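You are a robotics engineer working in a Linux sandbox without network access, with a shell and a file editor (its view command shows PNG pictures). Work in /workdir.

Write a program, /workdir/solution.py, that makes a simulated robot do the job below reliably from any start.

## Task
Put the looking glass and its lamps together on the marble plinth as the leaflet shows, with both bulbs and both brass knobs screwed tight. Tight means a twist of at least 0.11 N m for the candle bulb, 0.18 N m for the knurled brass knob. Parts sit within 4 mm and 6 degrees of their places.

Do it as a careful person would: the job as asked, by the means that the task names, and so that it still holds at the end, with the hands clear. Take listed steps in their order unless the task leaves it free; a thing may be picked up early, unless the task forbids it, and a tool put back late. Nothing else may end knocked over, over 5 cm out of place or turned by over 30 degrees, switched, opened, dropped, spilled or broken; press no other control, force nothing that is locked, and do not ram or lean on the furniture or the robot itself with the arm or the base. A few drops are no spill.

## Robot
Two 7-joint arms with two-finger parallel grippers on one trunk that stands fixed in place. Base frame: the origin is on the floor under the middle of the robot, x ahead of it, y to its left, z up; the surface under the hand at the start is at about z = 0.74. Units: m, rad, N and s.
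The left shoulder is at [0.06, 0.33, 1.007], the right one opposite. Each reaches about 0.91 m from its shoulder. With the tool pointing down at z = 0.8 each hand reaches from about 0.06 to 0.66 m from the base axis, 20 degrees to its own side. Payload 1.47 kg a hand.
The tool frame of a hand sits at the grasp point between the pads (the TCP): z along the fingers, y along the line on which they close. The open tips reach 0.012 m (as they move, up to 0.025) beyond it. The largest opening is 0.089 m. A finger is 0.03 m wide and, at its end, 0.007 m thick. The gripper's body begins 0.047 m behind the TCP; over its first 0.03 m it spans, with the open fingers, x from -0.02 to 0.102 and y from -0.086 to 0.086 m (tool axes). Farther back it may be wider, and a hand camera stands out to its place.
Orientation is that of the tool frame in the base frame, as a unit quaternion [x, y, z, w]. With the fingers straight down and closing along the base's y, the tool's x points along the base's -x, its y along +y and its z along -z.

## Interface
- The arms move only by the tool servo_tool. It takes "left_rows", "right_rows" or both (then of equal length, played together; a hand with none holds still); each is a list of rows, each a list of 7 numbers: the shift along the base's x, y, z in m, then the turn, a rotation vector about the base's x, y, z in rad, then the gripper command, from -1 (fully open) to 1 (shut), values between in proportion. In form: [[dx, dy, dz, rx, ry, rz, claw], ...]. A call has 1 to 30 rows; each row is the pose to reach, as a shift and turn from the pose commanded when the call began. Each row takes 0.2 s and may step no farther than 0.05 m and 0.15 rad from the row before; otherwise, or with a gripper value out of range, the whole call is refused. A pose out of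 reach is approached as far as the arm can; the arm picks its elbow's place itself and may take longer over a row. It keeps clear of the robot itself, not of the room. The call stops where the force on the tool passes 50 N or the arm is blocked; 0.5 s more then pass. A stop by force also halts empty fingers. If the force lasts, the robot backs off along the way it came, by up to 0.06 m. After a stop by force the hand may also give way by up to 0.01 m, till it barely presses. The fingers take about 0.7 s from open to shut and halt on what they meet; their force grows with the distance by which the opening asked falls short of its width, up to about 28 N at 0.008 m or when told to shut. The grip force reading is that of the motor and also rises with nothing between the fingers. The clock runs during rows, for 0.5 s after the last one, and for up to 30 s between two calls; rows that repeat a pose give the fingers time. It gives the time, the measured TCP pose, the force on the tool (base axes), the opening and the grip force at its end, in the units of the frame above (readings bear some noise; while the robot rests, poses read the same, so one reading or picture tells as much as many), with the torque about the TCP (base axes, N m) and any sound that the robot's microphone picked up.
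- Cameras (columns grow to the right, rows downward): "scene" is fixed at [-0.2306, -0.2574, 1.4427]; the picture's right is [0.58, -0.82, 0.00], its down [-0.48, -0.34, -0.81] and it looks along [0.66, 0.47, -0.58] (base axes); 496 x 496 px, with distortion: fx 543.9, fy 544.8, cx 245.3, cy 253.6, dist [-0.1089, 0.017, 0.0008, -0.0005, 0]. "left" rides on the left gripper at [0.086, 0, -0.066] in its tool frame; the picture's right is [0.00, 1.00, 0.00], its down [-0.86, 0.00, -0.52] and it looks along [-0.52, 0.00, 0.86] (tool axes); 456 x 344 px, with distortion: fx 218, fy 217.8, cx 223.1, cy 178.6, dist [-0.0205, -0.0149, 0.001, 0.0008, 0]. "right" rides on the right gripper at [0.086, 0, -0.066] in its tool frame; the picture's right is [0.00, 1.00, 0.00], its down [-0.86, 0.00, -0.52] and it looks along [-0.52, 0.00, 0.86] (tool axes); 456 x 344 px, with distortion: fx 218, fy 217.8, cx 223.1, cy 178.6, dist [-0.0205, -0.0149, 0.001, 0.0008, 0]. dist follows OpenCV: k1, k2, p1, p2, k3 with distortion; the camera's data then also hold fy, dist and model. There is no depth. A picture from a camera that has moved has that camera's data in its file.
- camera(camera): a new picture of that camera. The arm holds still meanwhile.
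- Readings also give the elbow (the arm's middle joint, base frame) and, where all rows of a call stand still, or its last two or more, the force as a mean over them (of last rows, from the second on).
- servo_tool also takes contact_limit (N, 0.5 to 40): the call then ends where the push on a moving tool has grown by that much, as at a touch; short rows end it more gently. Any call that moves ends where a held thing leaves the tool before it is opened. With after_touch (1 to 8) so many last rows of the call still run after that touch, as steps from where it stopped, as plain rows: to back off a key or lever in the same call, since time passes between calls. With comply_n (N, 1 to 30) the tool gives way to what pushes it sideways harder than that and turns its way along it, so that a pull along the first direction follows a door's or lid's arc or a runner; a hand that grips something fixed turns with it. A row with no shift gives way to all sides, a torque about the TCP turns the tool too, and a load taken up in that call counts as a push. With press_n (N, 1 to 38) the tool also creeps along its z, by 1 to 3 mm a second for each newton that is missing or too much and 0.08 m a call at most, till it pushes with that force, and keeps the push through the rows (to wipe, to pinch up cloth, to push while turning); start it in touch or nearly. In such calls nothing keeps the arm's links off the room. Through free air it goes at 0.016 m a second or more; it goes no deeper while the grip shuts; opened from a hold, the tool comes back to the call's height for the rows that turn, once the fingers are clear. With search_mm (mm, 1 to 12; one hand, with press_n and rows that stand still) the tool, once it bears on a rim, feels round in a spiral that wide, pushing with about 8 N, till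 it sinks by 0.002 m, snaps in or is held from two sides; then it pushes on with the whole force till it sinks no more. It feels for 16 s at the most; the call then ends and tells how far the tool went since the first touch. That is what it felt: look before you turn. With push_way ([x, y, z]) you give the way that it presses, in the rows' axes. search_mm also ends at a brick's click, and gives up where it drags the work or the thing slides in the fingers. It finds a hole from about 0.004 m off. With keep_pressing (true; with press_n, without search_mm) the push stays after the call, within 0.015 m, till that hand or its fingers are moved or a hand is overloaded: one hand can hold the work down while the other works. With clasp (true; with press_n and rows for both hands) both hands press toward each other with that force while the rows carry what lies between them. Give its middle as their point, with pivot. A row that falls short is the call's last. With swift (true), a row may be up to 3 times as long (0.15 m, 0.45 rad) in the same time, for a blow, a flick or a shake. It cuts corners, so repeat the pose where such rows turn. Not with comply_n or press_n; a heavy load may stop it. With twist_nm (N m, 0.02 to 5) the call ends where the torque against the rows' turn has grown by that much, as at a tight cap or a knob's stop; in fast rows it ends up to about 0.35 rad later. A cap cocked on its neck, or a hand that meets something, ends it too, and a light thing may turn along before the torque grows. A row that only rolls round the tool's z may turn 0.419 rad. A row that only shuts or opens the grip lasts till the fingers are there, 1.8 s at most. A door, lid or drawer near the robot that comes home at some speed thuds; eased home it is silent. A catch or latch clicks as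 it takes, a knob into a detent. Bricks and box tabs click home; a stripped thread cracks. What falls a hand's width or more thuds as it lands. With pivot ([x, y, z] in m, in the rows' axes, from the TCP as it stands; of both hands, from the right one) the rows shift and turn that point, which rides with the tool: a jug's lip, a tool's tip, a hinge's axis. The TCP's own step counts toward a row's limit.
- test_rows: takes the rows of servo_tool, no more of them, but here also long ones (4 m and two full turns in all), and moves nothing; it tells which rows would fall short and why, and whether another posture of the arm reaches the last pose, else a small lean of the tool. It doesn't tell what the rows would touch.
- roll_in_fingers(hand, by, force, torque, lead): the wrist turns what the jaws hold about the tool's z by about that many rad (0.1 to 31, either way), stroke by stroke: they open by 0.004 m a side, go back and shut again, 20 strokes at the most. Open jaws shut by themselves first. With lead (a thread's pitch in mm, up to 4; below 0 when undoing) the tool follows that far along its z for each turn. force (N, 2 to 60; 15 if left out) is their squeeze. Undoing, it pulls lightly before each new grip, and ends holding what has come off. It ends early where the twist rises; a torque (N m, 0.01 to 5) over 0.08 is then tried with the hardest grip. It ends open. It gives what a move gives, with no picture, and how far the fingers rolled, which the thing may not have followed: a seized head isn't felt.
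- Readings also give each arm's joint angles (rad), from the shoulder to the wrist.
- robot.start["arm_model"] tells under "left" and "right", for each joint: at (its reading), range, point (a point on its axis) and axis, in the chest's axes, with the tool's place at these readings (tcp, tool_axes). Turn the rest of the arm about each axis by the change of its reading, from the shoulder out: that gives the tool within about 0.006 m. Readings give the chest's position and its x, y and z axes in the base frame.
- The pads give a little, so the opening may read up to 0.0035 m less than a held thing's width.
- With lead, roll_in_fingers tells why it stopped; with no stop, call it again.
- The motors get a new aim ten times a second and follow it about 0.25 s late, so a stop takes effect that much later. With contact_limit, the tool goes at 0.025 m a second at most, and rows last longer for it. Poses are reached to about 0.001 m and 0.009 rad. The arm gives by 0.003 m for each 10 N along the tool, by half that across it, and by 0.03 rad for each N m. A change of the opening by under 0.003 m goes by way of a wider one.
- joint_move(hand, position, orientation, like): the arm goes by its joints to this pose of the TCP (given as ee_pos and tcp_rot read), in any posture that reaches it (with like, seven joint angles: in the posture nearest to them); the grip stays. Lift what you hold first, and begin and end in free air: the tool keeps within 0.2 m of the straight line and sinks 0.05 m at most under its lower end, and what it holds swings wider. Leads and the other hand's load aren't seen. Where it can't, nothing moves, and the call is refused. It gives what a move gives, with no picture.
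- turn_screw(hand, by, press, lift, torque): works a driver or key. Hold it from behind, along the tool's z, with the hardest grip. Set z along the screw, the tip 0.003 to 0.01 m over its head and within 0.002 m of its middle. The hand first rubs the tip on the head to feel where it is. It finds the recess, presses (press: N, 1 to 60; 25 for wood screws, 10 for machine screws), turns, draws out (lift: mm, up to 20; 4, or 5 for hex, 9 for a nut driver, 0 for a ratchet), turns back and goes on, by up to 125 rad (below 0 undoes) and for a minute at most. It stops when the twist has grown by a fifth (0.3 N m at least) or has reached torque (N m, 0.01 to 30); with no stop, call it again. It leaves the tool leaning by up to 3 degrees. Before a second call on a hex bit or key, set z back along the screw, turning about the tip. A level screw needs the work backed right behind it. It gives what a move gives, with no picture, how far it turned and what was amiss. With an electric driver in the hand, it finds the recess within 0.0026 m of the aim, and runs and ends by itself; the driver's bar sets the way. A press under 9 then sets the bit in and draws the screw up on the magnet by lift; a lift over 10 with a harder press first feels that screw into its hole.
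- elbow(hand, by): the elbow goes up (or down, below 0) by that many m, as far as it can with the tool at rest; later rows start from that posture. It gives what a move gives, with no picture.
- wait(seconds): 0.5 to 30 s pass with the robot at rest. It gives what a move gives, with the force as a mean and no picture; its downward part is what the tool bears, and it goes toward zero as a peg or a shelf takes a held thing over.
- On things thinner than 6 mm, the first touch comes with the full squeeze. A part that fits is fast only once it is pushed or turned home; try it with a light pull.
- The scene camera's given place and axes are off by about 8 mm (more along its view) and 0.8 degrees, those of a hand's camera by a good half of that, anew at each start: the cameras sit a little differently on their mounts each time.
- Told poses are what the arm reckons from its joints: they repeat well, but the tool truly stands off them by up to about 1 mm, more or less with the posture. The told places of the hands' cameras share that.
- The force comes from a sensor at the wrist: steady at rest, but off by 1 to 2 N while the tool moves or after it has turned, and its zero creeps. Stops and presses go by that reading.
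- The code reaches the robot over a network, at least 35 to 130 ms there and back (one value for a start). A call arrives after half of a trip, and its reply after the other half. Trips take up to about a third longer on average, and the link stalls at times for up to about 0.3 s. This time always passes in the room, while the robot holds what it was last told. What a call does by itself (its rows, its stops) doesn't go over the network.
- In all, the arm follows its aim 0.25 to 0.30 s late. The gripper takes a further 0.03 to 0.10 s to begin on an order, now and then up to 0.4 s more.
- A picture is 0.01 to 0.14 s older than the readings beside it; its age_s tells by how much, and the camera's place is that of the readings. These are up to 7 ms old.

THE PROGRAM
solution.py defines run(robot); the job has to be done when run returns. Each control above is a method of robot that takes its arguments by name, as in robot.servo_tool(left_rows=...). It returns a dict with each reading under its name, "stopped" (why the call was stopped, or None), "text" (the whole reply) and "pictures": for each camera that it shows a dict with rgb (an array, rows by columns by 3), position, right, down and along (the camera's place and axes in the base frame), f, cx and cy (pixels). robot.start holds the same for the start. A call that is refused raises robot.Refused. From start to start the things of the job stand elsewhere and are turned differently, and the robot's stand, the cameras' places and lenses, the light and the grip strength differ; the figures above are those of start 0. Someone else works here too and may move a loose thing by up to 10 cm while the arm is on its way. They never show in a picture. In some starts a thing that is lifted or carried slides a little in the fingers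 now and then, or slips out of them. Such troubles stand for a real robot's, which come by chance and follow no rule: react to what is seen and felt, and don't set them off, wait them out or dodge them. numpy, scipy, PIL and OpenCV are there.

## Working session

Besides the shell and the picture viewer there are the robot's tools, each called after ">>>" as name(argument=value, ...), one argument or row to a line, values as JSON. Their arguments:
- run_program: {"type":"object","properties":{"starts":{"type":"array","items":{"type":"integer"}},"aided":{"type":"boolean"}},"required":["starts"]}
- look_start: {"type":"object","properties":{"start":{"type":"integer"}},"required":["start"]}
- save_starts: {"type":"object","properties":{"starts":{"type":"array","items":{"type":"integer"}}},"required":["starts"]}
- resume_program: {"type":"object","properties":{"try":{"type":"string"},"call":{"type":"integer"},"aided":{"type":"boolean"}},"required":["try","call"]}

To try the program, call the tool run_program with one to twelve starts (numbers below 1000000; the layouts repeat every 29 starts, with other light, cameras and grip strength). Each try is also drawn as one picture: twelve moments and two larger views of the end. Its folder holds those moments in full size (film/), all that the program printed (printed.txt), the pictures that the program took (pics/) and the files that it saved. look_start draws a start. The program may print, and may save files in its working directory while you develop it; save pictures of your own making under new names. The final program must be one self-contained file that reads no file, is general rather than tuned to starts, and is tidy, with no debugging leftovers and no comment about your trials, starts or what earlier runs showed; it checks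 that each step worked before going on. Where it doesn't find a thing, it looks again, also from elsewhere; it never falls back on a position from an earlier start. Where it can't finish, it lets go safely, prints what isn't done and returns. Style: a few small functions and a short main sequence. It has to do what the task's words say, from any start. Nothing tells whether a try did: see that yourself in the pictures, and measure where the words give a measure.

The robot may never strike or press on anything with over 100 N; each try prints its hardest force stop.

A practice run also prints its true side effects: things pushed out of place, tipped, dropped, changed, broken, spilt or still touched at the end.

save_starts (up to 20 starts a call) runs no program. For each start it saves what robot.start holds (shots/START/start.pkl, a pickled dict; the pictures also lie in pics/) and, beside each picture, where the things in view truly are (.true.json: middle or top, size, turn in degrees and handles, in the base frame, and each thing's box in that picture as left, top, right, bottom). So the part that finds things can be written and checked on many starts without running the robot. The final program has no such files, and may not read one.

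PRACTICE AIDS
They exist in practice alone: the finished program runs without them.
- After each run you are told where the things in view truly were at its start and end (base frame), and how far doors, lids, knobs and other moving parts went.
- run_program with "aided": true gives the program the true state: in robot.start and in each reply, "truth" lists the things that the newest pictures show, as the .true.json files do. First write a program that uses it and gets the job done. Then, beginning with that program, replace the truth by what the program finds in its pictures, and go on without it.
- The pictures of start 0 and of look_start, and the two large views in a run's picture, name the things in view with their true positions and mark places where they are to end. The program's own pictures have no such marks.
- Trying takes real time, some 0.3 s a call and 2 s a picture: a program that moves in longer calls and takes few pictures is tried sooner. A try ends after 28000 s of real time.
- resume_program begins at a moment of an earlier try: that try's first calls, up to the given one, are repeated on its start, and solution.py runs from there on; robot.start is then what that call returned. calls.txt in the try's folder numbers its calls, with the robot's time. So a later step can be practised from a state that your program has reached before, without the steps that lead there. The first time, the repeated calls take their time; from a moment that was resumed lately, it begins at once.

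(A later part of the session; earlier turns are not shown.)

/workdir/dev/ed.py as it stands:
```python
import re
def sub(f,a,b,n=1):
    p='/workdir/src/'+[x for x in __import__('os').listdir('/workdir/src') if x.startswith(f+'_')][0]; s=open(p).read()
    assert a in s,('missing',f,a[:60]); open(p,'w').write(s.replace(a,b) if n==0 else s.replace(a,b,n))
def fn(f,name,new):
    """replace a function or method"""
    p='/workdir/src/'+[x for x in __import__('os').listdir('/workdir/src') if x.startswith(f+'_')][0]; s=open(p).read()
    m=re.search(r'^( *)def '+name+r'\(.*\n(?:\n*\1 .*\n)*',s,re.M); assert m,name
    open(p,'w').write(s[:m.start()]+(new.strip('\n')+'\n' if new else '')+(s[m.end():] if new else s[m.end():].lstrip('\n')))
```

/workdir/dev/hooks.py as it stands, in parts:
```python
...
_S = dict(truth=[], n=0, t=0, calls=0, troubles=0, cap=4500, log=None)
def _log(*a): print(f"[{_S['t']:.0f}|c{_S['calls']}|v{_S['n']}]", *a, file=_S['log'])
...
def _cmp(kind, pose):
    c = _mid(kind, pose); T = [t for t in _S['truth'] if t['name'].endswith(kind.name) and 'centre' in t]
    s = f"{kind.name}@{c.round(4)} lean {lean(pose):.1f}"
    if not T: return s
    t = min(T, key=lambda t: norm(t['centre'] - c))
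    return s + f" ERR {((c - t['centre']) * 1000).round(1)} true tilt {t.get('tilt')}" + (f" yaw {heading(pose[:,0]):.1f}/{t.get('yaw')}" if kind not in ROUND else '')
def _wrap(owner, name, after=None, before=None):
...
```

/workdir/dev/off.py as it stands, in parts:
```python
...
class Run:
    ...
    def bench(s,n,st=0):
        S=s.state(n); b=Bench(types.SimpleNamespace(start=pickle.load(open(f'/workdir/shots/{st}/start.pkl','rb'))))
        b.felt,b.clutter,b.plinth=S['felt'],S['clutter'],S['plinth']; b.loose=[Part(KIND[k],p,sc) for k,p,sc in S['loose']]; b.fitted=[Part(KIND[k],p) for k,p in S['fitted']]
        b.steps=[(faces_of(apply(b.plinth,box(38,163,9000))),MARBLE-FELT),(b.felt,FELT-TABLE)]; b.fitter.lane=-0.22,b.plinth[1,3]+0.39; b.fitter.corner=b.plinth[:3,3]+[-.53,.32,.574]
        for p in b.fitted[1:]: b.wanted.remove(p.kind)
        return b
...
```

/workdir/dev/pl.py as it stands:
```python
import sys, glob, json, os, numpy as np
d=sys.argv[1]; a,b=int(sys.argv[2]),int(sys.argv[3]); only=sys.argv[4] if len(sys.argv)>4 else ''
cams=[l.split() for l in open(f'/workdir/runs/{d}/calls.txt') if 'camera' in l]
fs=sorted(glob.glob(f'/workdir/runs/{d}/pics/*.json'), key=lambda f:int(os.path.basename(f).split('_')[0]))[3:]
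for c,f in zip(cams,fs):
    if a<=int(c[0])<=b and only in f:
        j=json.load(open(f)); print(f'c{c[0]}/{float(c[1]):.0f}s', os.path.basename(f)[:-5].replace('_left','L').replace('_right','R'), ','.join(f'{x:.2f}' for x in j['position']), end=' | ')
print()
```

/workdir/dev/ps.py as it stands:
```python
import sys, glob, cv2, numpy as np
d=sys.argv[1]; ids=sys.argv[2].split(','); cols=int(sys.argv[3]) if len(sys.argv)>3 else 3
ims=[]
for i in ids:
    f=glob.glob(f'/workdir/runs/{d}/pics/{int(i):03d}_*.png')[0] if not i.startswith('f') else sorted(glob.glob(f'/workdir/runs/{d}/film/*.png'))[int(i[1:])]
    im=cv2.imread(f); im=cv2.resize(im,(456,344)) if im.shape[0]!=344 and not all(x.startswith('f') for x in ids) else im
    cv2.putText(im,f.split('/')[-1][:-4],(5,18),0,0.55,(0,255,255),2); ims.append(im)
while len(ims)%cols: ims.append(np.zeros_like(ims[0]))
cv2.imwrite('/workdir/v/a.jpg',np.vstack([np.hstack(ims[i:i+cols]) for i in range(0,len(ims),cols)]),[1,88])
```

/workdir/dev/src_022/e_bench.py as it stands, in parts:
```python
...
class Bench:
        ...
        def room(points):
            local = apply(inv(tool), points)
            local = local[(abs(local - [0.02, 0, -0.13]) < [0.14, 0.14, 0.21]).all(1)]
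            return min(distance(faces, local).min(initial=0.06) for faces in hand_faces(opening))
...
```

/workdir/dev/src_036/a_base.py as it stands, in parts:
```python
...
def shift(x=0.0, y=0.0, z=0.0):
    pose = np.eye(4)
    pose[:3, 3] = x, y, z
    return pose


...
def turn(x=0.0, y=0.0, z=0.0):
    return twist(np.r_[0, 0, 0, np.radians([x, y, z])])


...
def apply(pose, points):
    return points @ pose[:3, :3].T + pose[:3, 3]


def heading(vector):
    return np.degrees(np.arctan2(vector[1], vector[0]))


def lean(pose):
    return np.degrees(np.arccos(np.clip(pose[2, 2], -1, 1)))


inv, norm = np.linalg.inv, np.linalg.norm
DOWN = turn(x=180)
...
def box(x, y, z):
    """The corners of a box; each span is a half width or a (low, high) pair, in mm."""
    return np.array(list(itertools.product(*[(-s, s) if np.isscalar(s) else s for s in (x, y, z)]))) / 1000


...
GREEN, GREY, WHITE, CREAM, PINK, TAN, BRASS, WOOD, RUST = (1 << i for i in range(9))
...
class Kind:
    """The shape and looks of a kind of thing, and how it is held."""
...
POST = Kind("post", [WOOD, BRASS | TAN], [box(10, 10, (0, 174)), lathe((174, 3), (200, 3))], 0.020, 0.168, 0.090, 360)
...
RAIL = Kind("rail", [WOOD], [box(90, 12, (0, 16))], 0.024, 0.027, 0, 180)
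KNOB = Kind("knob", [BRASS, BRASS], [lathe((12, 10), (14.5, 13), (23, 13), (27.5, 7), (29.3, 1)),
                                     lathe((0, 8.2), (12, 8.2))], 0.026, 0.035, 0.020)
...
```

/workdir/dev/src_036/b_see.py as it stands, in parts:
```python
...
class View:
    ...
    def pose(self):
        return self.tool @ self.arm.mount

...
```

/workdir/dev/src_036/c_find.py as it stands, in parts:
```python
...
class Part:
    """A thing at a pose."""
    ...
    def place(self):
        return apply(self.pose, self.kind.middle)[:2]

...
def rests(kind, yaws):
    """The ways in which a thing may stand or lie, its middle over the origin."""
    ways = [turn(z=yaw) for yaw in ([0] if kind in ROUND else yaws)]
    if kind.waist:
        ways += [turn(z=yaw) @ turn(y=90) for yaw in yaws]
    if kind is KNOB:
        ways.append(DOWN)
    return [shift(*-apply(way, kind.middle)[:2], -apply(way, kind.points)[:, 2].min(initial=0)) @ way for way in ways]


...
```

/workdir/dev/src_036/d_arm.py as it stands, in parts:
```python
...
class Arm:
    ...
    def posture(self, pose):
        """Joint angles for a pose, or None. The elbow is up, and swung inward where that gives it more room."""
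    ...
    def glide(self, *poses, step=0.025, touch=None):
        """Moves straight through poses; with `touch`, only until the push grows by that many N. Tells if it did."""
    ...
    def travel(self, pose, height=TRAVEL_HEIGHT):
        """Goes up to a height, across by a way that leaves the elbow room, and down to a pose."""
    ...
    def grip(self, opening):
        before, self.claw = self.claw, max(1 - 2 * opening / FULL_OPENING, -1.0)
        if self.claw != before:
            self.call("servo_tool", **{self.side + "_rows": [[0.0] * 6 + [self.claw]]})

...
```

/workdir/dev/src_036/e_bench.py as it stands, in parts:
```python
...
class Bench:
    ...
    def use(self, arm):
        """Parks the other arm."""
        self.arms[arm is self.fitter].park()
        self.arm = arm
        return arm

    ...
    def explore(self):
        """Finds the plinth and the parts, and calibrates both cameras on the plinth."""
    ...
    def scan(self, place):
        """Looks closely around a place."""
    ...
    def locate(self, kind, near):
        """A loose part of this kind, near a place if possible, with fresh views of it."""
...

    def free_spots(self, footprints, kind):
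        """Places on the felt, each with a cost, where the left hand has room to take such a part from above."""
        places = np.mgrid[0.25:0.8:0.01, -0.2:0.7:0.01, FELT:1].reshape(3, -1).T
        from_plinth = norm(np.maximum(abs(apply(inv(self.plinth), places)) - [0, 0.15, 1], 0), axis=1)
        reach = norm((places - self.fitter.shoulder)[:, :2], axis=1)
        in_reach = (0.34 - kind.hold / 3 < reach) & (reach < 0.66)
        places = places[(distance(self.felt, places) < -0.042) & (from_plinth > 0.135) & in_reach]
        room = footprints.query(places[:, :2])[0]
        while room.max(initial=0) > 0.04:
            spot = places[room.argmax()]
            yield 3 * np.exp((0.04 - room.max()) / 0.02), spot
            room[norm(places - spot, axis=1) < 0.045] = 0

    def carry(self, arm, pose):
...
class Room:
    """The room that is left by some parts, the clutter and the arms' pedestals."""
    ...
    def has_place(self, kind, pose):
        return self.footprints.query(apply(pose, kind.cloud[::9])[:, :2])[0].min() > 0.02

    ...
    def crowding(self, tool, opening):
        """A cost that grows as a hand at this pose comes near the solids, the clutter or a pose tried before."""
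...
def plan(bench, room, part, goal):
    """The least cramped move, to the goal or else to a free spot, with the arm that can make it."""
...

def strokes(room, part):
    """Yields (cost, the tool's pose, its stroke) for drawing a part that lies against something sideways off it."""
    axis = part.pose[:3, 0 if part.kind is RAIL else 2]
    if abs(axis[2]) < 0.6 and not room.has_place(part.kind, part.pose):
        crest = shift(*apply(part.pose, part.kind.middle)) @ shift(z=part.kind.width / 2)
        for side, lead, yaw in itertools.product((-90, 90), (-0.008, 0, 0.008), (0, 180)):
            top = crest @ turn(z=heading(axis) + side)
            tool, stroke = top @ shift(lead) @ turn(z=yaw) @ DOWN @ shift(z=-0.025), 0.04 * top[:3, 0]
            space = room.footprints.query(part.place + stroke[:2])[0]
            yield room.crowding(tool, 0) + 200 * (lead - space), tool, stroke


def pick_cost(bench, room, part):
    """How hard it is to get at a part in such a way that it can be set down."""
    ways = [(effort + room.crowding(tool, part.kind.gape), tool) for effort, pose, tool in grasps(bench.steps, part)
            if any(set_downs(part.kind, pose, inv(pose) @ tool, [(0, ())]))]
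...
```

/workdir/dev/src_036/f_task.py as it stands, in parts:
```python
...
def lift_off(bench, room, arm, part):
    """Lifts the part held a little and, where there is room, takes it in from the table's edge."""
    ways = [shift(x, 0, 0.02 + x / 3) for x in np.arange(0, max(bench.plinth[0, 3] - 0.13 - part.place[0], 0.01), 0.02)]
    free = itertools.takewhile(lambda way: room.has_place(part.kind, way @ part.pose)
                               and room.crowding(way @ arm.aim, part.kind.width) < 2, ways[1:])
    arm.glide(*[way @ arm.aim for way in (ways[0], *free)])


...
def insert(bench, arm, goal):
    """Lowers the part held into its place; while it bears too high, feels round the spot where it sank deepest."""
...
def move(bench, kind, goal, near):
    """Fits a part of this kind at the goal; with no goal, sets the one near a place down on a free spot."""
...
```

```bash
cd /workdir && python3 dev/ps.py 036_start212 651,665,695,706,709,713; awk '$1>=600 && $1<=656 {printf "%s/%s/%s ", $1,$2,substr($4,1,3)}' runs/036_start212/calls.txt; cat src/b_see.py
```

```text
600/1229.1/wai 601/1229.2/cam 602/1230.4/ser 603/1231.9/ser 604/1233.1/ser 605/1234.3/ser 606/1237.0/ser 607/1238.4/joi 608/1239.6/ser 609/1241.0/ser 610/1242.2/wai 611/1242.3/cam 612/1244.7/joi 613/1245.8/wai 614/1245.9/cam 615/1248.4/joi 616/1249.5/wai 617/1249.6/cam 618/1252.2/joi 619/1253.4/wai 620/1253.5/cam 621/1256.2/ser 622/1257.1/joi 623/1258.3/ser 624/1259.4/wai 625/1259.5/cam 626/1262.1/joi 627/1263.2/wai 628/1263.3/cam 629/1265.7/joi 630/1266.8/wai 631/1267.0/cam 632/1269.3/joi 633/1270.4/wai 634/1270.5/cam 635/1273.8/ser 636/1275.0/ser 637/1276.9/joi 638/1279.3/ser 639/1280.4/wai 640/1280.5/cam 641/1281.6/ser 642/1284.4/ser 643/1285.5/wai 644/1285.7/cam 645/1286.7/ser 646/1288.1/ser 647/1289.1/ser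 648/1291.4/ser 649/1292.4/ser 650/1294.1/ser 651/1295.5/joi 652/1296.7/ser 653/1298.1/ser 654/1299.2/wai 655/1299.3/cam 656/1301.7/joi 

@cache
def hand(opening):
    """The fingers, knuckles, body and camera of a hand, in its tool frame."""
    half = opening * 500
    tip = 25 - 13 * (half / 44.5) ** 3
    finger = np.r_[box(15, (half, half + 7), (tip, tip)), box(15, (half, half + 14), (tip - 46, tip - 8))]
    knuckle = np.r_[box(15, (half, half + 20), (tip - 42, tip - 42)), box(20, (0, half + 45), (-80, -47))]
    return Kind("hand", [], [finger, finger * [1, -1, 1], knuckle, knuckle * [1, -1, 1], box(40, 55, (-280, -80)),
                             box((-70, -40), 20, (-150, -100)), box((40, 105), 20, (-100, -47))])


# ---------------------------------------------------------------- seeing

# Colours with their log(red / green) and log(blue / green), against white.
COLOURS, TINTS = map(np.array, zip(
    (GREEN, (-0.175, -0.03)), (GREY, (-0.05, 0.06)), (WHITE, (0, 0)), (CREAM, (0, -0.06)), (CREAM, (0.02, -0.12)),
    (PINK, (0.06, 0.02)), (PINK, (0.16, -0.02)), (TAN, (0.12, -0.22)), (TAN, (0.19, -0.33)), (BRASS, (0.04, -0.25)),
    (BRASS, (0.12, -0.45)), (BRASS, (0.2, -0.8)), (WOOD, (0.26, -0.16)), (WOOD, (0.37, -0.36)),
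    (RUST, (0.56, -0.36))))


def nearest_tint(tints):
    return (tints @ TINTS.T - (TINTS ** 2).sum(1) / 2).argmax(-1)


def white_point(tints):
    """A camera's colour cast: roughly from the felt, then from felt, table and marble together."""
    white = np.median(tints[tints[:, 0] < np.percentile(tints[:, 0], 12)], 0) - TINTS[0]
    for _ in range(6):
        index = nearest_tint(tints - white)
        white = np.mean([np.median(tints[index == i], 0) - TINTS[i] for i in range(3) if (index == i).any()], 0)
    return white


class View:
    """A picture of a hand camera, with the colour of each pixel (0 where the fingers hide it)."""

    def __init__(self, arm, picture):
        self.arm, self.tool = arm, arm.pose
        self.lens = np.array([picture["f"], picture["fy"]]), np.array([picture["cx"], picture["cy"]]), picture["dist"]
        rgb = picture["rgb"].astype(np.float32)
        self.image = np.sqrt(cv2.GaussianBlur(rgb, (0, 0), 0.6))
        logs = np.log(cv2.GaussianBlur(rgb, (0, 0), 1) + 4)
        tints = logs[..., ::2] - logs[..., 1:2]
        if arm.white is None:
            arm.white = white_point(tints[logs[..., 1] > 3.6])
        self.colours = COLOURS[nearest_tint(tints - arm.white)].astype(np.uint16)
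        for piece in hand(arm.opening).pieces[:4]:
            hull = cv2.convexHull(self.project(apply(self.tool, piece)).astype(np.int32))
            cv2.polylines(cv2.fillConvexPoly(self.colours, hull, 0), [hull], True, 0, 5)
        self.colours[[0, -1]] = self.colours[:, [0, -1]] = 0

    @property
    def pose(self):
        return self.tool @ self.arm.mount

    def project(self, points):
        focal, centre, (k1, k2, p1, p2, _) = self.lens
        local = apply(inv(self.pose), points)
        x, y = local[:, :2].T / np.maximum(local[:, 2], 0.005)
        r = np.minimum(x * x + y * y, 2.6)
        bend = 1 + k1 * r + k2 * r * r + np.clip(2 * p1 * y + 2 * p2 * x, -0.1, 0.1)
        return np.c_[x * bend + p2 * r, y * bend + p1 * r] * focal + centre

    def colours_at(self, pixels):
        at = np.clip(pixels + 0.5, 0, np.array(self.colours.shape[::-1]) - 1).astype(int)
        return self.colours[at[..., 1], at[..., 0]]


def outline(view, kind, pose):
    """Points along a thing's outline in a view: their places, pixels, outward normals and pieces."""
    found = []
    for i, piece in enumerate(kind.pieces):
        corners = apply(pose, piece)
        pixels = view.project(corners)
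        ring = cv2.convexHull(pixels.astype(np.float32), returnPoints=False)[:, 0]
        ring = np.r_[ring, ring[0]]
        sides = np.diff(pixels[ring], axis=0)
        ends = np.r_[0, np.cumsum(norm(sides, axis=1))]
        at = np.linspace(0, ends[-1], int(np.clip(ends[-1] / 2, 8, 150)) + 2)[1:-1]
        along = sides[np.searchsorted(ends, at) - 1]
        found.append((np.stack([np.interp(at, ends, c) for c in corners[ring].T], 1),
                      along[:, ::-1] * [1, -1] / (norm(along, axis=1)[:, None] + 1e-9), np.full(len(at), i)))
    points, normals, pieces = map(np.concatenate, zip(*found))
    pixels, main = view.project(points), pieces == 0
    keep = main | (kind is PLINTH) | ((pixels @ normals[main].T - (pixels * normals)[main].sum(1)).max(1) > 1)
    return points[keep], pixels[keep], normals[keep], pieces[keep]


def edges(view, kind, pose, reach):
    """Looks across the outline for the edge: places, pixels per metre of shift, misses in pixels, weights."""
    points, pixels, normals, pieces = outline(view, kind, pose)
    steps = np.arange(-reach - 2, reach + 2.1, 0.5)
    across = (pixels[:, None] + normals[:, None] * steps[:, None]).astype(np.float32)
    colours, wanted = view.colours_at(across), np.array(kind.colours)[pieces, None]
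    own = colours & wanted > 0
    slope = norm(np.gradient(cv2.remap(view.image, across, None, cv2.INTER_CUBIC), axis=1), axis=2)
    peak = (slope >= np.roll(slope, 1, 1)) & (slope >= np.roll(slope, -1, 1))
    suits = np.where(wanted > 0, (0.2 + own[:, :-8]) * (1.3 - own[:, 8:]), 1)
    merit = (slope * peak * np.exp(-(steps / reach) ** 2))[:, 4:-4] * suits
    best = merit.argmax(1) + 4
    before, top, after = (slope[np.arange(len(best)), best + i] for i in (-1, 0, 1))
    misses = steps[best] + np.clip((after - before) / (8 * top - 4 * before - 4 * after + 1e-6), -0.25, 0.25)
    rates = np.stack([((view.project(points + d) - pixels) * normals).sum(1) * 1e4 for d in np.eye(3) / 1e4], 1)
    return points, rates, misses, np.clip(merit.max(1) / 0.4, 0.01, 1) * (colours > 0).all(1)


def pixel_rates(pose, points, rates):
    """How fast outline points cross their edges as a pose moves along its own six axes."""
    return np.c_[rates @ pose[:3, :3], np.cross(points - pose[:3, 3], rates) @ pose[:3, :3]]


def solve(rows, misses, weights, scale, damping):
    """Least squares that gives little weight to outliers."""
    step = np.zeros(rows.shape[1])
    for spread in (3 * scale, 2 * scale, scale, scale):
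        weighted = rows.T * (weights / (1 + ((rows @ step - misses) / spread) ** 2))
        step = np.linalg.solve(weighted @ rows + np.diag(damping), weighted @ misses)
    return step


DAMPING = np.array([3e4, 3e4, 3e4, 30, 30, 30])
SLIDE, FREE = [0, 1, 5], [0, 1, 2, 3, 4, 5]


def fit(views, kind, pose, axes, reaches=(8, 6, 4, 3, 2, 2)):
    """Moves a pose along some of its six axes until a thing's outline lies on the edges."""
    for reach in reaches:
        points, rates, misses, weights = map(np.concatenate, zip(*[edges(v, kind, pose, reach) for v in views]))
        rows = pixel_rates(pose, points, rates)[:, axes]
        pose = pose @ twist(solve(rows, misses, weights, reach / 4, DAMPING[axes]) @ np.eye(6)[axes])
    return pose


def calibrate(views, plinth):
    """Fits the plinth's pose and the way the camera sits on the hand to views of one hand."""
    for reach in (12, 10, 8, 6, 4, 3, 2, 2, 2):
        found = []
        for view in views:
            points, rates, misses, weights = edges(view, PLINTH, plinth, reach)
            rows = np.c_[pixel_rates(plinth, points, rates)[:, SLIDE], -pixel_rates(view.pose, points, rates)]
            found.append((rows, misses, weights))
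        step = solve(*map(np.concatenate, zip(*found)), reach / 4, DAMPING[SLIDE + FREE])
        plinth = plinth @ twist([*step[:2], 0, 0, 0, step[2]])
        views[0].arm.mount = views[0].arm.mount @ twist(step[3:])
    return plinth


def likeness(views, kind, pose):
    """From 0 to 1: how much of the outline lies on an edge, with each piece's colour inside it and not outside."""
    sharp, bounded, pieces = [], [], []
    for view in views:
        _, rates, misses, weights = edges(view, kind, pose, 4)
        _, pixels, normals, piece = outline(view, kind, pose)
        slack, own, seen = 0.7 + norm(rates, axis=1) / 2000, np.array(kind.colours)[piece], weights > 0
        inner, outer = (view.colours_at(pixels + normals * k * slack[:, None]) for k in (-1.7, 3.5))
        sharp += list((np.minimum(2 * weights, 1) * np.exp(-(misses / slack) ** 2))[seen])
        bounded += list((inner & (GREY | WHITE) > 0 if kind is PANE else (inner & own > 0) & (outer & own == 0))[seen])
        pieces += list(piece[seen])
    main, second, *_ = (np.bincount(pieces + [9], bounded + [0]) + 0.6) / (np.bincount(pieces + [9]) + 2)
    coloured = main ** 2 if kind is PANE else min(1, 0.3 + main) * (min(1, second / 0.3) if kind is POST else 1)
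    return sum(sharp) / (len(sharp) + 5) * coloured
```

View /workdir/v/a.jpg

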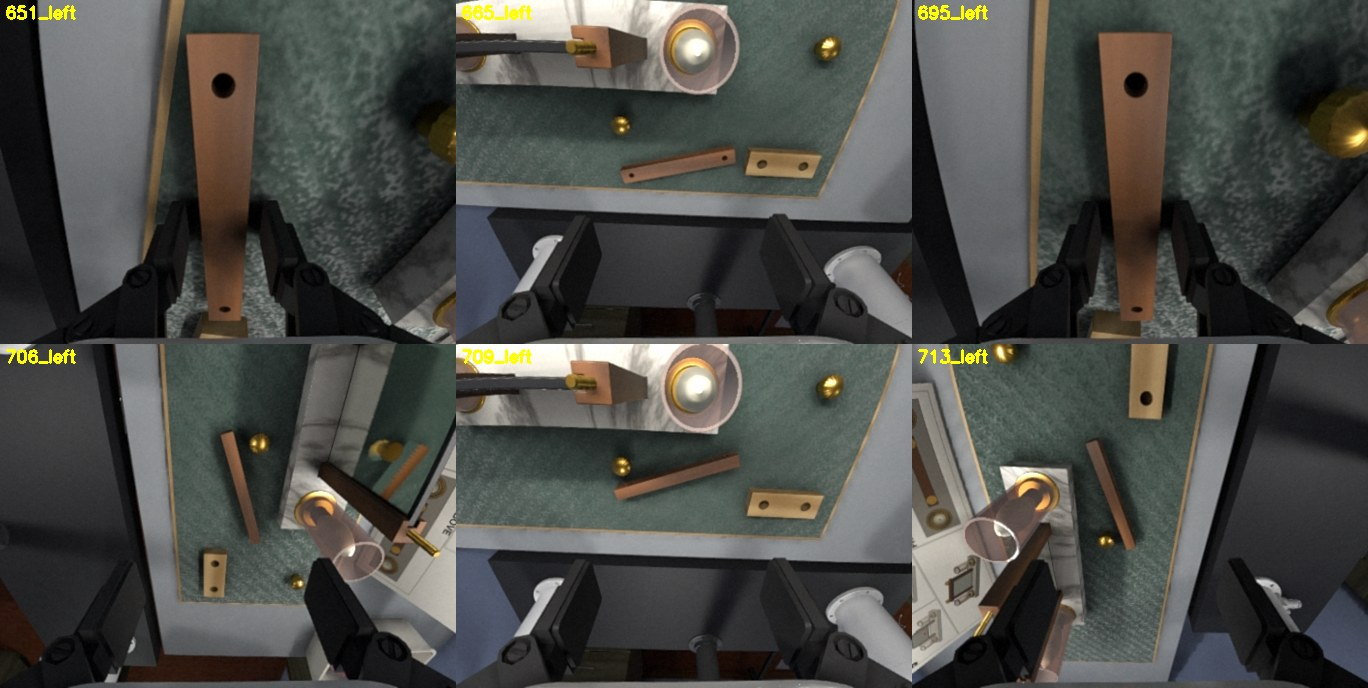

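```bash
cd /workdir && python3 dev/pl.py 036_start215 95 720 | tr '|' '\n' | awk '{split($3,a,","); if (a[3]<1.0 || 1) printf "%s %s %s|", $1,$2,$3}' | sed 's/0\././g' | cut -c1-5200
```

```text
c97/158s 116L .44,.17,1.00|c103/182s 124R .41,-.25,.97|c106/185s 127R .58,-.16,.97|c109/189s 130R .48,.01,.97|c112/193s 134R .31,-.08,.97|c119/212s 142L .36,-.12,.94|c123/218s 147L .36,-.12,.88|c135/314s 161L .46,-.08,.92|c138/317s 164L .46,-.08,.97|c144/337s 171R .30,-.37,.97|c147/341s 174R .49,-.32,.97|c150/344s 177R .44,-.13,.97|c153/348s 181R .25,-.18,.97|c159/374s 188L .37,-.15,.92|c163/379s 192L .37,-.15,.86|c181/412s 213R .30,-.37,.97|c184/416s 216R .49,-.32,.97|c187/419s 219R .44,-.13,.97|c190/423s 222R .25,-.18,.97|c196/446s 229L .37,-.32,.95|c200/451s 233L .37,-.32,.89|c219/482s 253L .30,.40,1.00|c222/485s 257L .49,.37,1.00|c225/489s 260L .46,.18,1.00|c229/495s 264L .27,.20,1.12|c234/517s 270L .30,.33,.94|c238/522s 274L .30,.33,.88|c252/642s 291L .54,.17,.92|c255/645s 294L .54,.17,.97|c261/664s 300R .55,-.24,1.11|c264/667s 303R .73,-.16,1.12|c267/671s 306R .65,.02,1.12|c270/675s 310R .48,-.06,1.11|c277/692s 317L .51,-.11,.98|c281/698s 321L .51,-.11,.92|c351/810s 394R .55,-.24,1.11|c354/814s 397R .73,-.16,1.12|c357/817s 400R .65,.02,1.12|c360/821s 403R .47,-.06,1.11|c366/837s 410L .51,-.11,.98|c370/842s 414L .51,-.11,.92|c382/867s 426L .60,-.02,.95|c385/870s 429L .60,-.02,1.00|c391/890s 436R .45,-.32,1.00|c394/894s 439R .64,-.26,1.00|c397/897s 442R .58,-.08,1.00|c400/901s 445R .40,-.13,1.00|c406/924s 451L .60,-.20,.98|c410/929s 456L .60,-.20,.92|c422/953s 468L .56,.32,.95|c425/956s 471L .56,.32,1.00|c432/970s 478L .30,.47,1.00|c435/973s 481L .49,.51,1.00|c438/977s 484L .52,.32,1.00|c441/981s 488L .33,.28,1.00|c447/1014s 494L .50,.40,.85|c451/1020s 498L .50,.40,.79|c471/1054s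 519L .23,.05,1.05|c474/1058s 522L .38,-.08,1.05|c477/1062s 525L .51,.07,1.05|c480/1065s 528L .36,.19,1.05|c486/1085s 534L .28,.06,1.04|c490/1090s 539L .28,.06,.98|c507/1125s 556L .51,.13,.99|c510/1128s 559L .51,.13,1.04|c517/1142s 566L .29,.52,1.00|c520/1146s 569L .47,.59,1.00|c523/1150s 573L .54,.41,1.00|c526/1154s 576L .36,.34,1.00|c534/1180s 584L .50,.47,.85|c538/1186s 588L .50,.47,.79|c556/1220s 607L .26,.51,1.05|c559/1223s 610L .44,.58,1.05|c562/1227s 613L .51,.41,1.05|c565/1231s 616L .34,.33,1.05|c571/1245s 622L .30,.47,1.04|c575/1251s 626L .30,.47,.98|c593/1286s 645L .51,.28,.99|c596/1288s 648L .51,.28,1.04|c602/1299s 654L .47,.48,1.06|c605/1303s 657L .67,.51,1.06|c608/1307s 660L .69,.32,1.06|c611/1310s 663L .50,.29,1.06|c617/1323s 669L .58,.49,1.01|c621/1329s 673L .58,.49,.95|c631/1341s 684L .48,.48,1.06|c634/1345s 687L .67,.51,1.06|c637/1349s 690L .69,.32,1.06|c640/1352s 693L .50,.29,1.06|c645/1359s 698L .50,.29,1.06|c648/1363s 701L .69,.32,1.06|c651/1366s 704L .67,.51,1.06|c654/1370s 707L .48,.48,1.06|c660/1380s 713L .59,.49,1.01|c664/1385s 717L .58,.49,.95|c678/1417s 732L .51,.03,.98|c681/1420s 735L .51,.03,1.03|c687/1430s 741L .26,.07,1.06|c691/1435s 745L .38,.01,1.12|c694/1438s 748L .50,.17,1.06|c700/1448s 754L .31,.28,1.06|c707/1461s 761L .42,.14,.90|c711/1466s 765L .42,.14,.84|  |
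```

```bash
cd /workdir && python3 dev/ps.py 036_start215 673,684,717,192,321,414; awk '($1>=163 && $1<=180) || ($1>=281 && $1<=292) || ($1>=620 && $1<=631) {printf "%s/%s/%s ", $1,$2,substr($4,1,3)}' runs/036_start215/calls.txt
```

```text
163/378.8/cam 164/380.3/ser 165/381.5/ser 166/382.4/ser 167/385.0/ser 168/386.6/joi 169/387.9/joi 170/390.2/ser 171/392.4/ser 172/395.2/ser 173/396.2/ser 174/397.3/ser 175/398.7/ser 176/401.0/ser 177/405.0/joi 178/408.7/joi 179/410.5/ser 180/411.6/wai 281/697.5/cam 282/698.8/ser 283/700.5/ser 284/701.5/ser 285/704.4/ser 286/707.8/joi 287/709.0/ser 288/713.5/ser 289/714.9/ser 290/716.0/ser 291/716.8/ser 292/719.1/ser 620/1328.7/wai 621/1328.8/cam 622/1330.3/ser 623/1331.4/ser 624/1332.3/ser 625/1334.6/ser 626/1335.6/ser 627/1337.5/joi 628/1338.8/ser 629/1340.3/ser 630/1341.3/wai 631/1341.4/cam 
```

View /workdir/v/a.jpg

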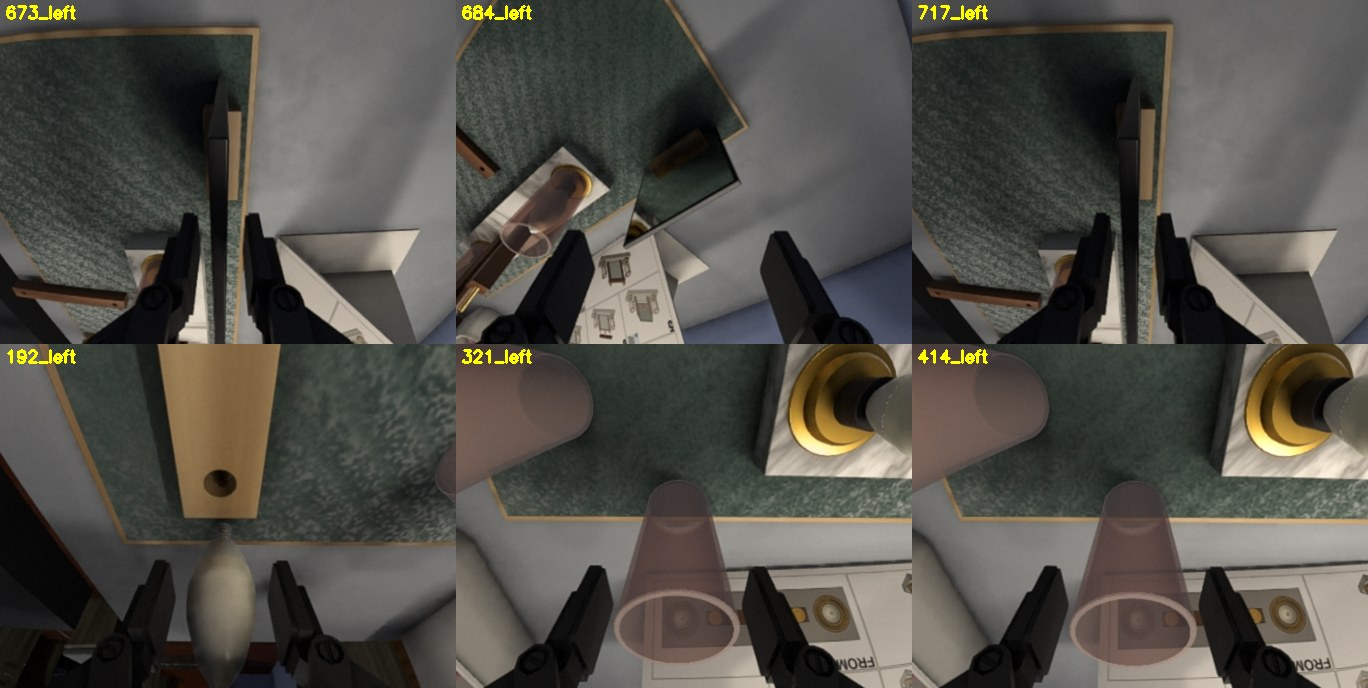

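```bash
cd /workdir && python3 - <<'E'
import sys; sys.path.insert(0,'dev')
from ed import *
sub('c','''    if kind is KNOB:
        ways.append(DOWN)
''','''    if kind is RAIL:
        ways += [way @ turn(x=90) for way in ways]
    if kind is KNOB:
        ways.append(DOWN)
''')
sub('e','''        while room.max(initial=0) > 0.04:
            spot = places[room.argmax()]
            yield 3 * np.exp((0.04 - room.max()) / 0.02), spot
            room[norm(places - spot, axis=1) < 0.045] = 0
''','''        costs = np.where(room > 0.04, 3 * np.exp((0.04 - room) / 0.02) + 25 * self.exposure(places), np.inf)
        while np.isfinite(costs).any():
            spot = places[costs.argmin()]
            yield costs.min(), spot
            costs[norm(places - spot, axis=1) < 0.045] = np.inf
''')
sub('e','''    def free_spots(self''','''    def exposure(self, places):
        """How far places lie within the strip along the table's edge from which a toppling part may fall off."""
        return np.maximum(self.plinth[0, 3] - 0.11 - places[..., 0], 0)

    def free_spots(self''')
sub('f','''np.arange(0, max(bench.plinth[0, 3] - 0.13 - part.place[0], 0.01), 0.02)''','''np.arange(0, max(bench.exposure(part.place) - 0.02, 0.01), 0.02)''')
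fn('e','strokes','''
def strokes(room, part):
    """Yields (cost, the tool's pose, its stroke) for drawing a lying part sideways off whatever it lies against.

    On a rail that lies on a narrow side the fingertips bear ahead of the middle, so that it tips over.
    """
    axis, on_edge = part.pose[:3, 0 if part.kind is RAIL else 2], part.kind is RAIL and 40 < lean(part.pose) < 140
    if abs(axis[2]) < 0.6 and (on_edge or not room.has_place(part.kind, part.pose)):
        crest = shift(*apply(part.pose, part.kind.middle)) @ shift(z=part.kind.width / 2)
        for side, lead, yaw in itertools.product((-90, 90), [0.015] if on_edge else (-0.008, 0, 0.008), (0, 180)):
            top = crest @ turn(z=heading(axis) + side)
            tool, stroke = top @ shift(lead) @ turn(z=yaw) @ DOWN @ shift(z=-0.025), 0.04 * top[:3, 0]
            space = room.footprints.query((part.cloud + stroke)[:, :2])[0].min()
            yield room.crowding(tool, 0) + 200 * (lead - space), tool, stroke
''')
E
cat dev/wedge.py; cat dev/build.sh; cat dev/hooks.py | cut -c1-220
```

```text
_wrap(_G, 'draw_out', before=lambda b, p: _log('  DRAW OUT', _cmp(p.kind, p.pose)))
def _wedge(b, kind):
    part = max((p for p in b.loose if p.kind is kind), key=lambda p: np.sin(np.radians(lean(p.pose))))
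    part, views = b.locate(kind, part.place)
    keep = set_downs, Room.has_place, Room.is_handy
    def fake(kind, pose, offset, spots):
        tilt = 0 if kind is RAIL else 92
        rest = shift(z=-apply(turn(y=tilt), kind.points)[:, 2].min()) @ turn(y=tilt)
        rest = shift(*-apply(rest, kind.middle)[:2]) @ rest
        for yaw, y in itertools.product((90, -90), (0, -.03, .03, -.06, .06)):
            yield 0, b.plinth @ shift(-0.07 - kind.width / 2, y, FELT - MARBLE) @ turn(z=yaw) @ rest
    _G['set_downs'] = fake; Room.is_handy = lambda *a: True
    arm, target, _ = take(b, part, views, None)
    _G['set_downs'], Room.has_place, Room.is_handy = keep
    set_down(b, arm, target)
    part = b.loose[-1]; arm = b.use(b.fitter)
    tool = shift(*part.place, FELT + 0.025 + max(0.004, kind.width / 2 - 0.007)) @ shift(-kind.width / 2 - 0.018) @ turn(z=90) @ DOWN
    arm.glide(*arm.climb(arm.aim, TRAVEL_HEIGHT)); arm.grip(0); arm.travel(shift(z=0.04) @ tool); arm.glide(tool, step=0.004, touch=5)
    arm.glide(shift(0.034) @ tool, step=0.001, touch=5); arm.glide(shift(-0.005) @ arm.aim, shift(-0.005, 0, 0.06) @ arm.aim)
    _log('WEDGED', kind.name); b.scan(part.place)
    move(b, kind, None, part.place); _log('FREED', kind.name)
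def assemble(b, _f=assemble):
    _S['bench'] = b; b.explore(); b.explore = lambda: None
    lying = {p.kind for p in b.loose if 45 < lean(p.pose) < 135} - {POST}
    if SHADE not in lying:
        del STEPS[2:]; return _f(b)
    for kind in [POST, KNOB] if BULB in lying else [RAIL, POST] if KNOB in lying else [SHADE]:
        keep = set_downs, Room.is_handy
        try: _wedge(b, kind)
        except Exception: _log('Error', _tb.format_exc()); _G['set_downs'], Room.is_handy = keep
def _peek(arm, tag):
    arm.look(); _log('  HELD', tag, _cmp(arm.load.kind, arm.pose @ arm.load.pose), 'w', arm.opening, 'F', arm.reply[arm.side+'_force'])
_wrap(_G, 'centre_grip', lambda r, _, arm, g: _peek(arm, 'centred'), lambda arm, g: _peek(arm, f'askew {norm(gap(arm.aim @ arm.load.pose, g)[:2])*1000:.1f}'))
cd /workdir; cat src/*.py > solution.py; [ "$1" = final ] || cat dev/hooks.py >> solution.py; [ -n "$2" ] && cat $2 >> solution.py; python -m py_compile solution.py; wc -l solution.py


# ================================================================ DEV HOOKS
import sys as _sys, pickle as _pk, time as _time, traceback as _tb, os as _os
np.set_printoptions(precision=4, suppress=True, linewidth=220)
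cv2.setNumThreads(1)
_S = dict(truth=[], n=0, t=0, calls=0, troubles=0, cap=4500, log=None)
def _log(*a): print(f"[{_S['t']:.0f}|c{_S['calls']}|v{_S['n']}]", *a, file=_S['log'])
def _mid(kind, pose):
    P = kind.points; return apply(pose, (P.min(0) + P.max(0)) / 2)
def _cmp(kind, pose):
    c = _mid(kind, pose); T = [t for t in _S['truth'] if t['name'].endswith(kind.name) and 'centre' in t]
    s = f"{kind.name}@{c.round(4)} lean {lean(pose):.1f}"
    if not T: return s
    t = min(T, key=lambda t: norm(t['centre'] - c))
    return s + f" ERR {((c - t['centre']) * 1000).round(1)} true tilt {t.get('tilt')}" + (f" yaw {heading(pose[:,0]):.1f}/{t.get('yaw')}" if kind not in ROUND else '')
def _wrap(owner, name, after=None, before=None):
    f = owner[name] if isinstance(owner, dict) else getattr(owner, name)
    def g(*a, **k):
        b = before(*a, **k) if before else None
        r = f(*a, **k)
        if after: after(r, b, *a, **k)
        return r
    if isinstance(owner, dict): owner[name] = g
    else: setattr(owner, name, g)
class _Cut(BaseException): pass
class _Robot:
    def __init__(s, r): s.r = r; s.start = r.start; s.Refused = r.Refused
    def __getattr__(s, n):
        def f(**k):
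            _S['calls'] += 1
            if _time.time() - _S['t0'] > _S['cap'] or _S['troubles'] > 12: raise _Cut()
            try: r = getattr(s.r, n)(**k)
            except s.r.Refused as e: _log('REFUSED', n, str(k)[:300], e); raise
            if n == 'camera': _S['truth'] = r.get('truth') or []; _S['pic'] = r['pictures'][k['camera']]
            else:
                _S['t'] = r['t']; h = k.get('hand') or ('left' if 'left_rows' in k else 'right' if 'right_rows' in k else None)
                if h: print(_S['calls'], n, h, r['t'], r[h+'_ee_pos'], 'F', r[h+'_force'], 'M', r[h+'_moment'], 'w', r[h+'_gripper_width'], r[h+'_finger_force'], 'q', r[h+'_joint angles'], 'el', r[h+'_elbow'], r['stopped
                extra = [x for x in r['text'].split('\n') if not x.startswith(('t:', 'left_', 'right_', 'chest', 'head', 'stops so far', 'hardest')) and 'joints allow' not in x and "row's line" not in x]
                if extra: _log('   ', n, h, extra)
            return r
        return f
def _look(v, b, arm):
    tag = [f.name for f in _tb.extract_stack() if f.name not in ('g', '_look', '<listcomp>')][-2:]
    _pk.dump(dict(n=_S['n'], call=_S['calls'], t=_S['t'], tag='/'.join(tag), hand=arm.side, T=arm.pose, w=arm.opening, mount=arm.mount, white=arm.white, truth=_S['truth'],
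                  load=arm.load and (arm.load.kind.name, arm.load.pose), pic={**{k: x for k, x in _S['pic'].items() if k != 'rgb'}, 'png': cv2.imencode('.png', _S['pic']['rgb'])[1]}), _S['views']); _S['views'].flush(); _
def _state(b): _pk.dump(dict(n=_S['n'], felt=b.felt, steps=b.steps, clutter=b.clutter, plinth=b.plinth, loose=[(p.kind.name, p.pose, p.score) for p in b.loose], fitted=[(p.kind.name, p.pose) for p in b.fitted]), _S['stat
_G = globals()
_wrap(Arm, 'look', _look)
_wrap(Bench, 'notice', lambda r, old, b, *a: ([_log('  found', f'{p.score:.2f}', _cmp(p.kind, p.pose)) for p in b.loose if p not in old], _state(b)), lambda b, *a: list(b.loose))
_wrap(Bench, 'survey', before=lambda *a: _log('SURVEY'))
_wrap(_G, 'calibrate', lambda r, b, views, p: _log('calib', views[0].arm.side, r[:3, 3], f'{heading(r[:,0]):.2f}', f'like {likeness(views, PLINTH, r):.2f}'))
_wrap(_G, 'move', before=lambda b, k, g, n: _log('== MOVE', k.name, None if g is None else g[:3, 3], f'real {_time.time()-_S["t0"]:.0f} cpu {_time.process_time():.0f}'))
_wrap(_G, 'plan', lambda r, _, b, room, part, goal: _log('  plan', r[0].side, f'pick {r[1].grasp[:2,3].round(3)} yaw {heading(r[1].grasp[:,0]):.0f} tilt {lean(r[1].grasp@DOWN):.0f} c {room.crowding(r[1].grasp, part.kind.
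_wrap(_G, 'approach', lambda r, _, b, room, arm, part, g, views: _log('  approach', 'REPLAN' if r is None else '', _cmp(part.kind, part.pose), 'like', [round(float(likeness([v], part.kind, part.pose)), 2) for v in views[
_wrap(_G, 'lower', lambda r, _, arm, *a, **k: _log(f'  lower -> {r*1000:.1f}', arm.reply[arm.side + '_force']))
_wrap(_G, 'screw_in', lambda r, z, arm, *a: _log('  screw ->', r, f'dz {(arm.pose[2,3]-z)*1000:.1f}'), lambda arm, *a: arm.pose[2, 3])
def _fitted(p, _, views, kind, goal, axes, *a):
    if axes == [0, 1]: _log('  confirm', f'{likeness(views, kind, p):.2f}', (gap(goal, p)[:3] * 1000).round(1), 'goal', _cmp(kind, goal))
_wrap(_G, 'fit', _fitted)
_wrap(_G, 'square_frame', before=lambda b: _log('  SQUARE', [(t['name'][-4:], t['centre'], t['yaw'], t['tilt']) for t in _S['truth'] if t['name'][-4:] in ('post', 'rail')]))
def assemble(b, _f=assemble):
    _S['bench'] = b
    try: _f(b)
    except Exception: _log('Error', _tb.format_exc()); raise
_oi = Trouble.__init__
Trouble.__init__ = lambda s, *a: (_oi(s, *a), _log('TROUBLE', *a), _S.update(troubles=_S['troubles'] + 1))[0]
_run = run
def run(robot):
    _S.update(log=open('log.txt', 'w', buffering=1), raw=open('raw.txt', 'w', buffering=1), views=open('views.pkl', 'wb'), states=open('states.pkl', 'wb'), t0=_time.time())
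    _sys.stdout = _S['log']
    try: _run(_Robot(robot))
    except _Cut: _log('CUT')
    except Exception: _log(_tb.format_exc())
    _log('END', f'real {_time.time()-_S["t0"]:.0f} cpu {_time.process_time():.0f}')
```

```bash
cd /workdir && python3 - <<'E'
import sys; sys.path.insert(0,'dev')
from ed import *
sub('e','''stroke)[:, :2])[0].min()''','''stroke)[:, :2])[0].mean()''')
E
cat > dev/edge.py <<'E'
_wrap(_G, 'draw_out', before=lambda b, p: _log('  DRAW OUT', _cmp(p.kind, p.pose)))
_RAILP = Kind("rail", [WOOD], [box(8, 12, (0, 180))], 0.024, 0.168, 0.09, 180)
def assemble(b):
    _S['bench'] = b; b.explore()
    try:
        part, views = b.locate(RAIL, np.array([0.4, 0.2]))
        room = Room(b, [o for o in b.parts if o is not part])
        ways = []
        for yaw in (0, 180):
            with suppress(Trouble): ways.append(plan(b, room, Part(_RAILP, part.pose @ turn(z=yaw) @ shift(-0.09, 0, 0.008) @ turn(y=90)), None))
        arm, way = min(ways, key=lambda w: w[1].cost)
        b.use(arm).grip(0.042); arm.travel(shift(z=.05) @ way.grasp); arm.glide(way.grasp, step=.005); arm.grip(0)
        arm.travel(shift(z=.03) @ way.release, 1.08); arm.glide(shift(z=-.005) @ way.release, step=.0015, touch=2); rel = arm.aim
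        arm.grip(.03); arm.grip(.045); arm.glide(rel @ shift(z=-.05))
        left = b.use(b.fitter)
        tops = [way.target @ shift(z=.185) @ turn(z=y) @ DOWN for y in (0, 90, 180, 270)]
        top = min(tops, key=lambda t: 9 if left.posture(t) is None else abs(left.posture(t)[6]))
        left.grip(.045); left.travel(shift(z=.04) @ top); left.glide(top, step=.01); left.grip(0)
        left.glide(shift(z=.003) @ top, shift(z=.003) @ top @ turn(z=90), top @ turn(z=90)); left.grip(left.opening + .005); left.grip(.045); left.glide(shift(z=.05) @ left.aim)
        b.use(arm).travel(rel @ shift(z=-.05)); arm.glide(rel, step=.01); arm.grip(0)
        arm.travel(shift(z=.03) @ way.grasp, 1.08); arm.glide(way.grasp, step=.0015, touch=2); arm.grip(.022); arm.grip(.035); arm.glide(shift(z=.05) @ arm.aim)
        _log('ON EDGE'); b.loose.remove(part); b.scan(part.place)
        move(b, RAIL, None, part.place); _log('FLAT'); b.scan(b.loose[-1].place)
        for _ in range(2):
            move(b, POST, None, b.plinth[:2, 3] + [0, 0.3 * _]); b.scan(b.loose[-1].place); break
    except Exception: _log('Error', _tb.format_exc()); raise
E
sh dev/build.sh dev dev/edge.py
```

```text
1408 solution.py
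```

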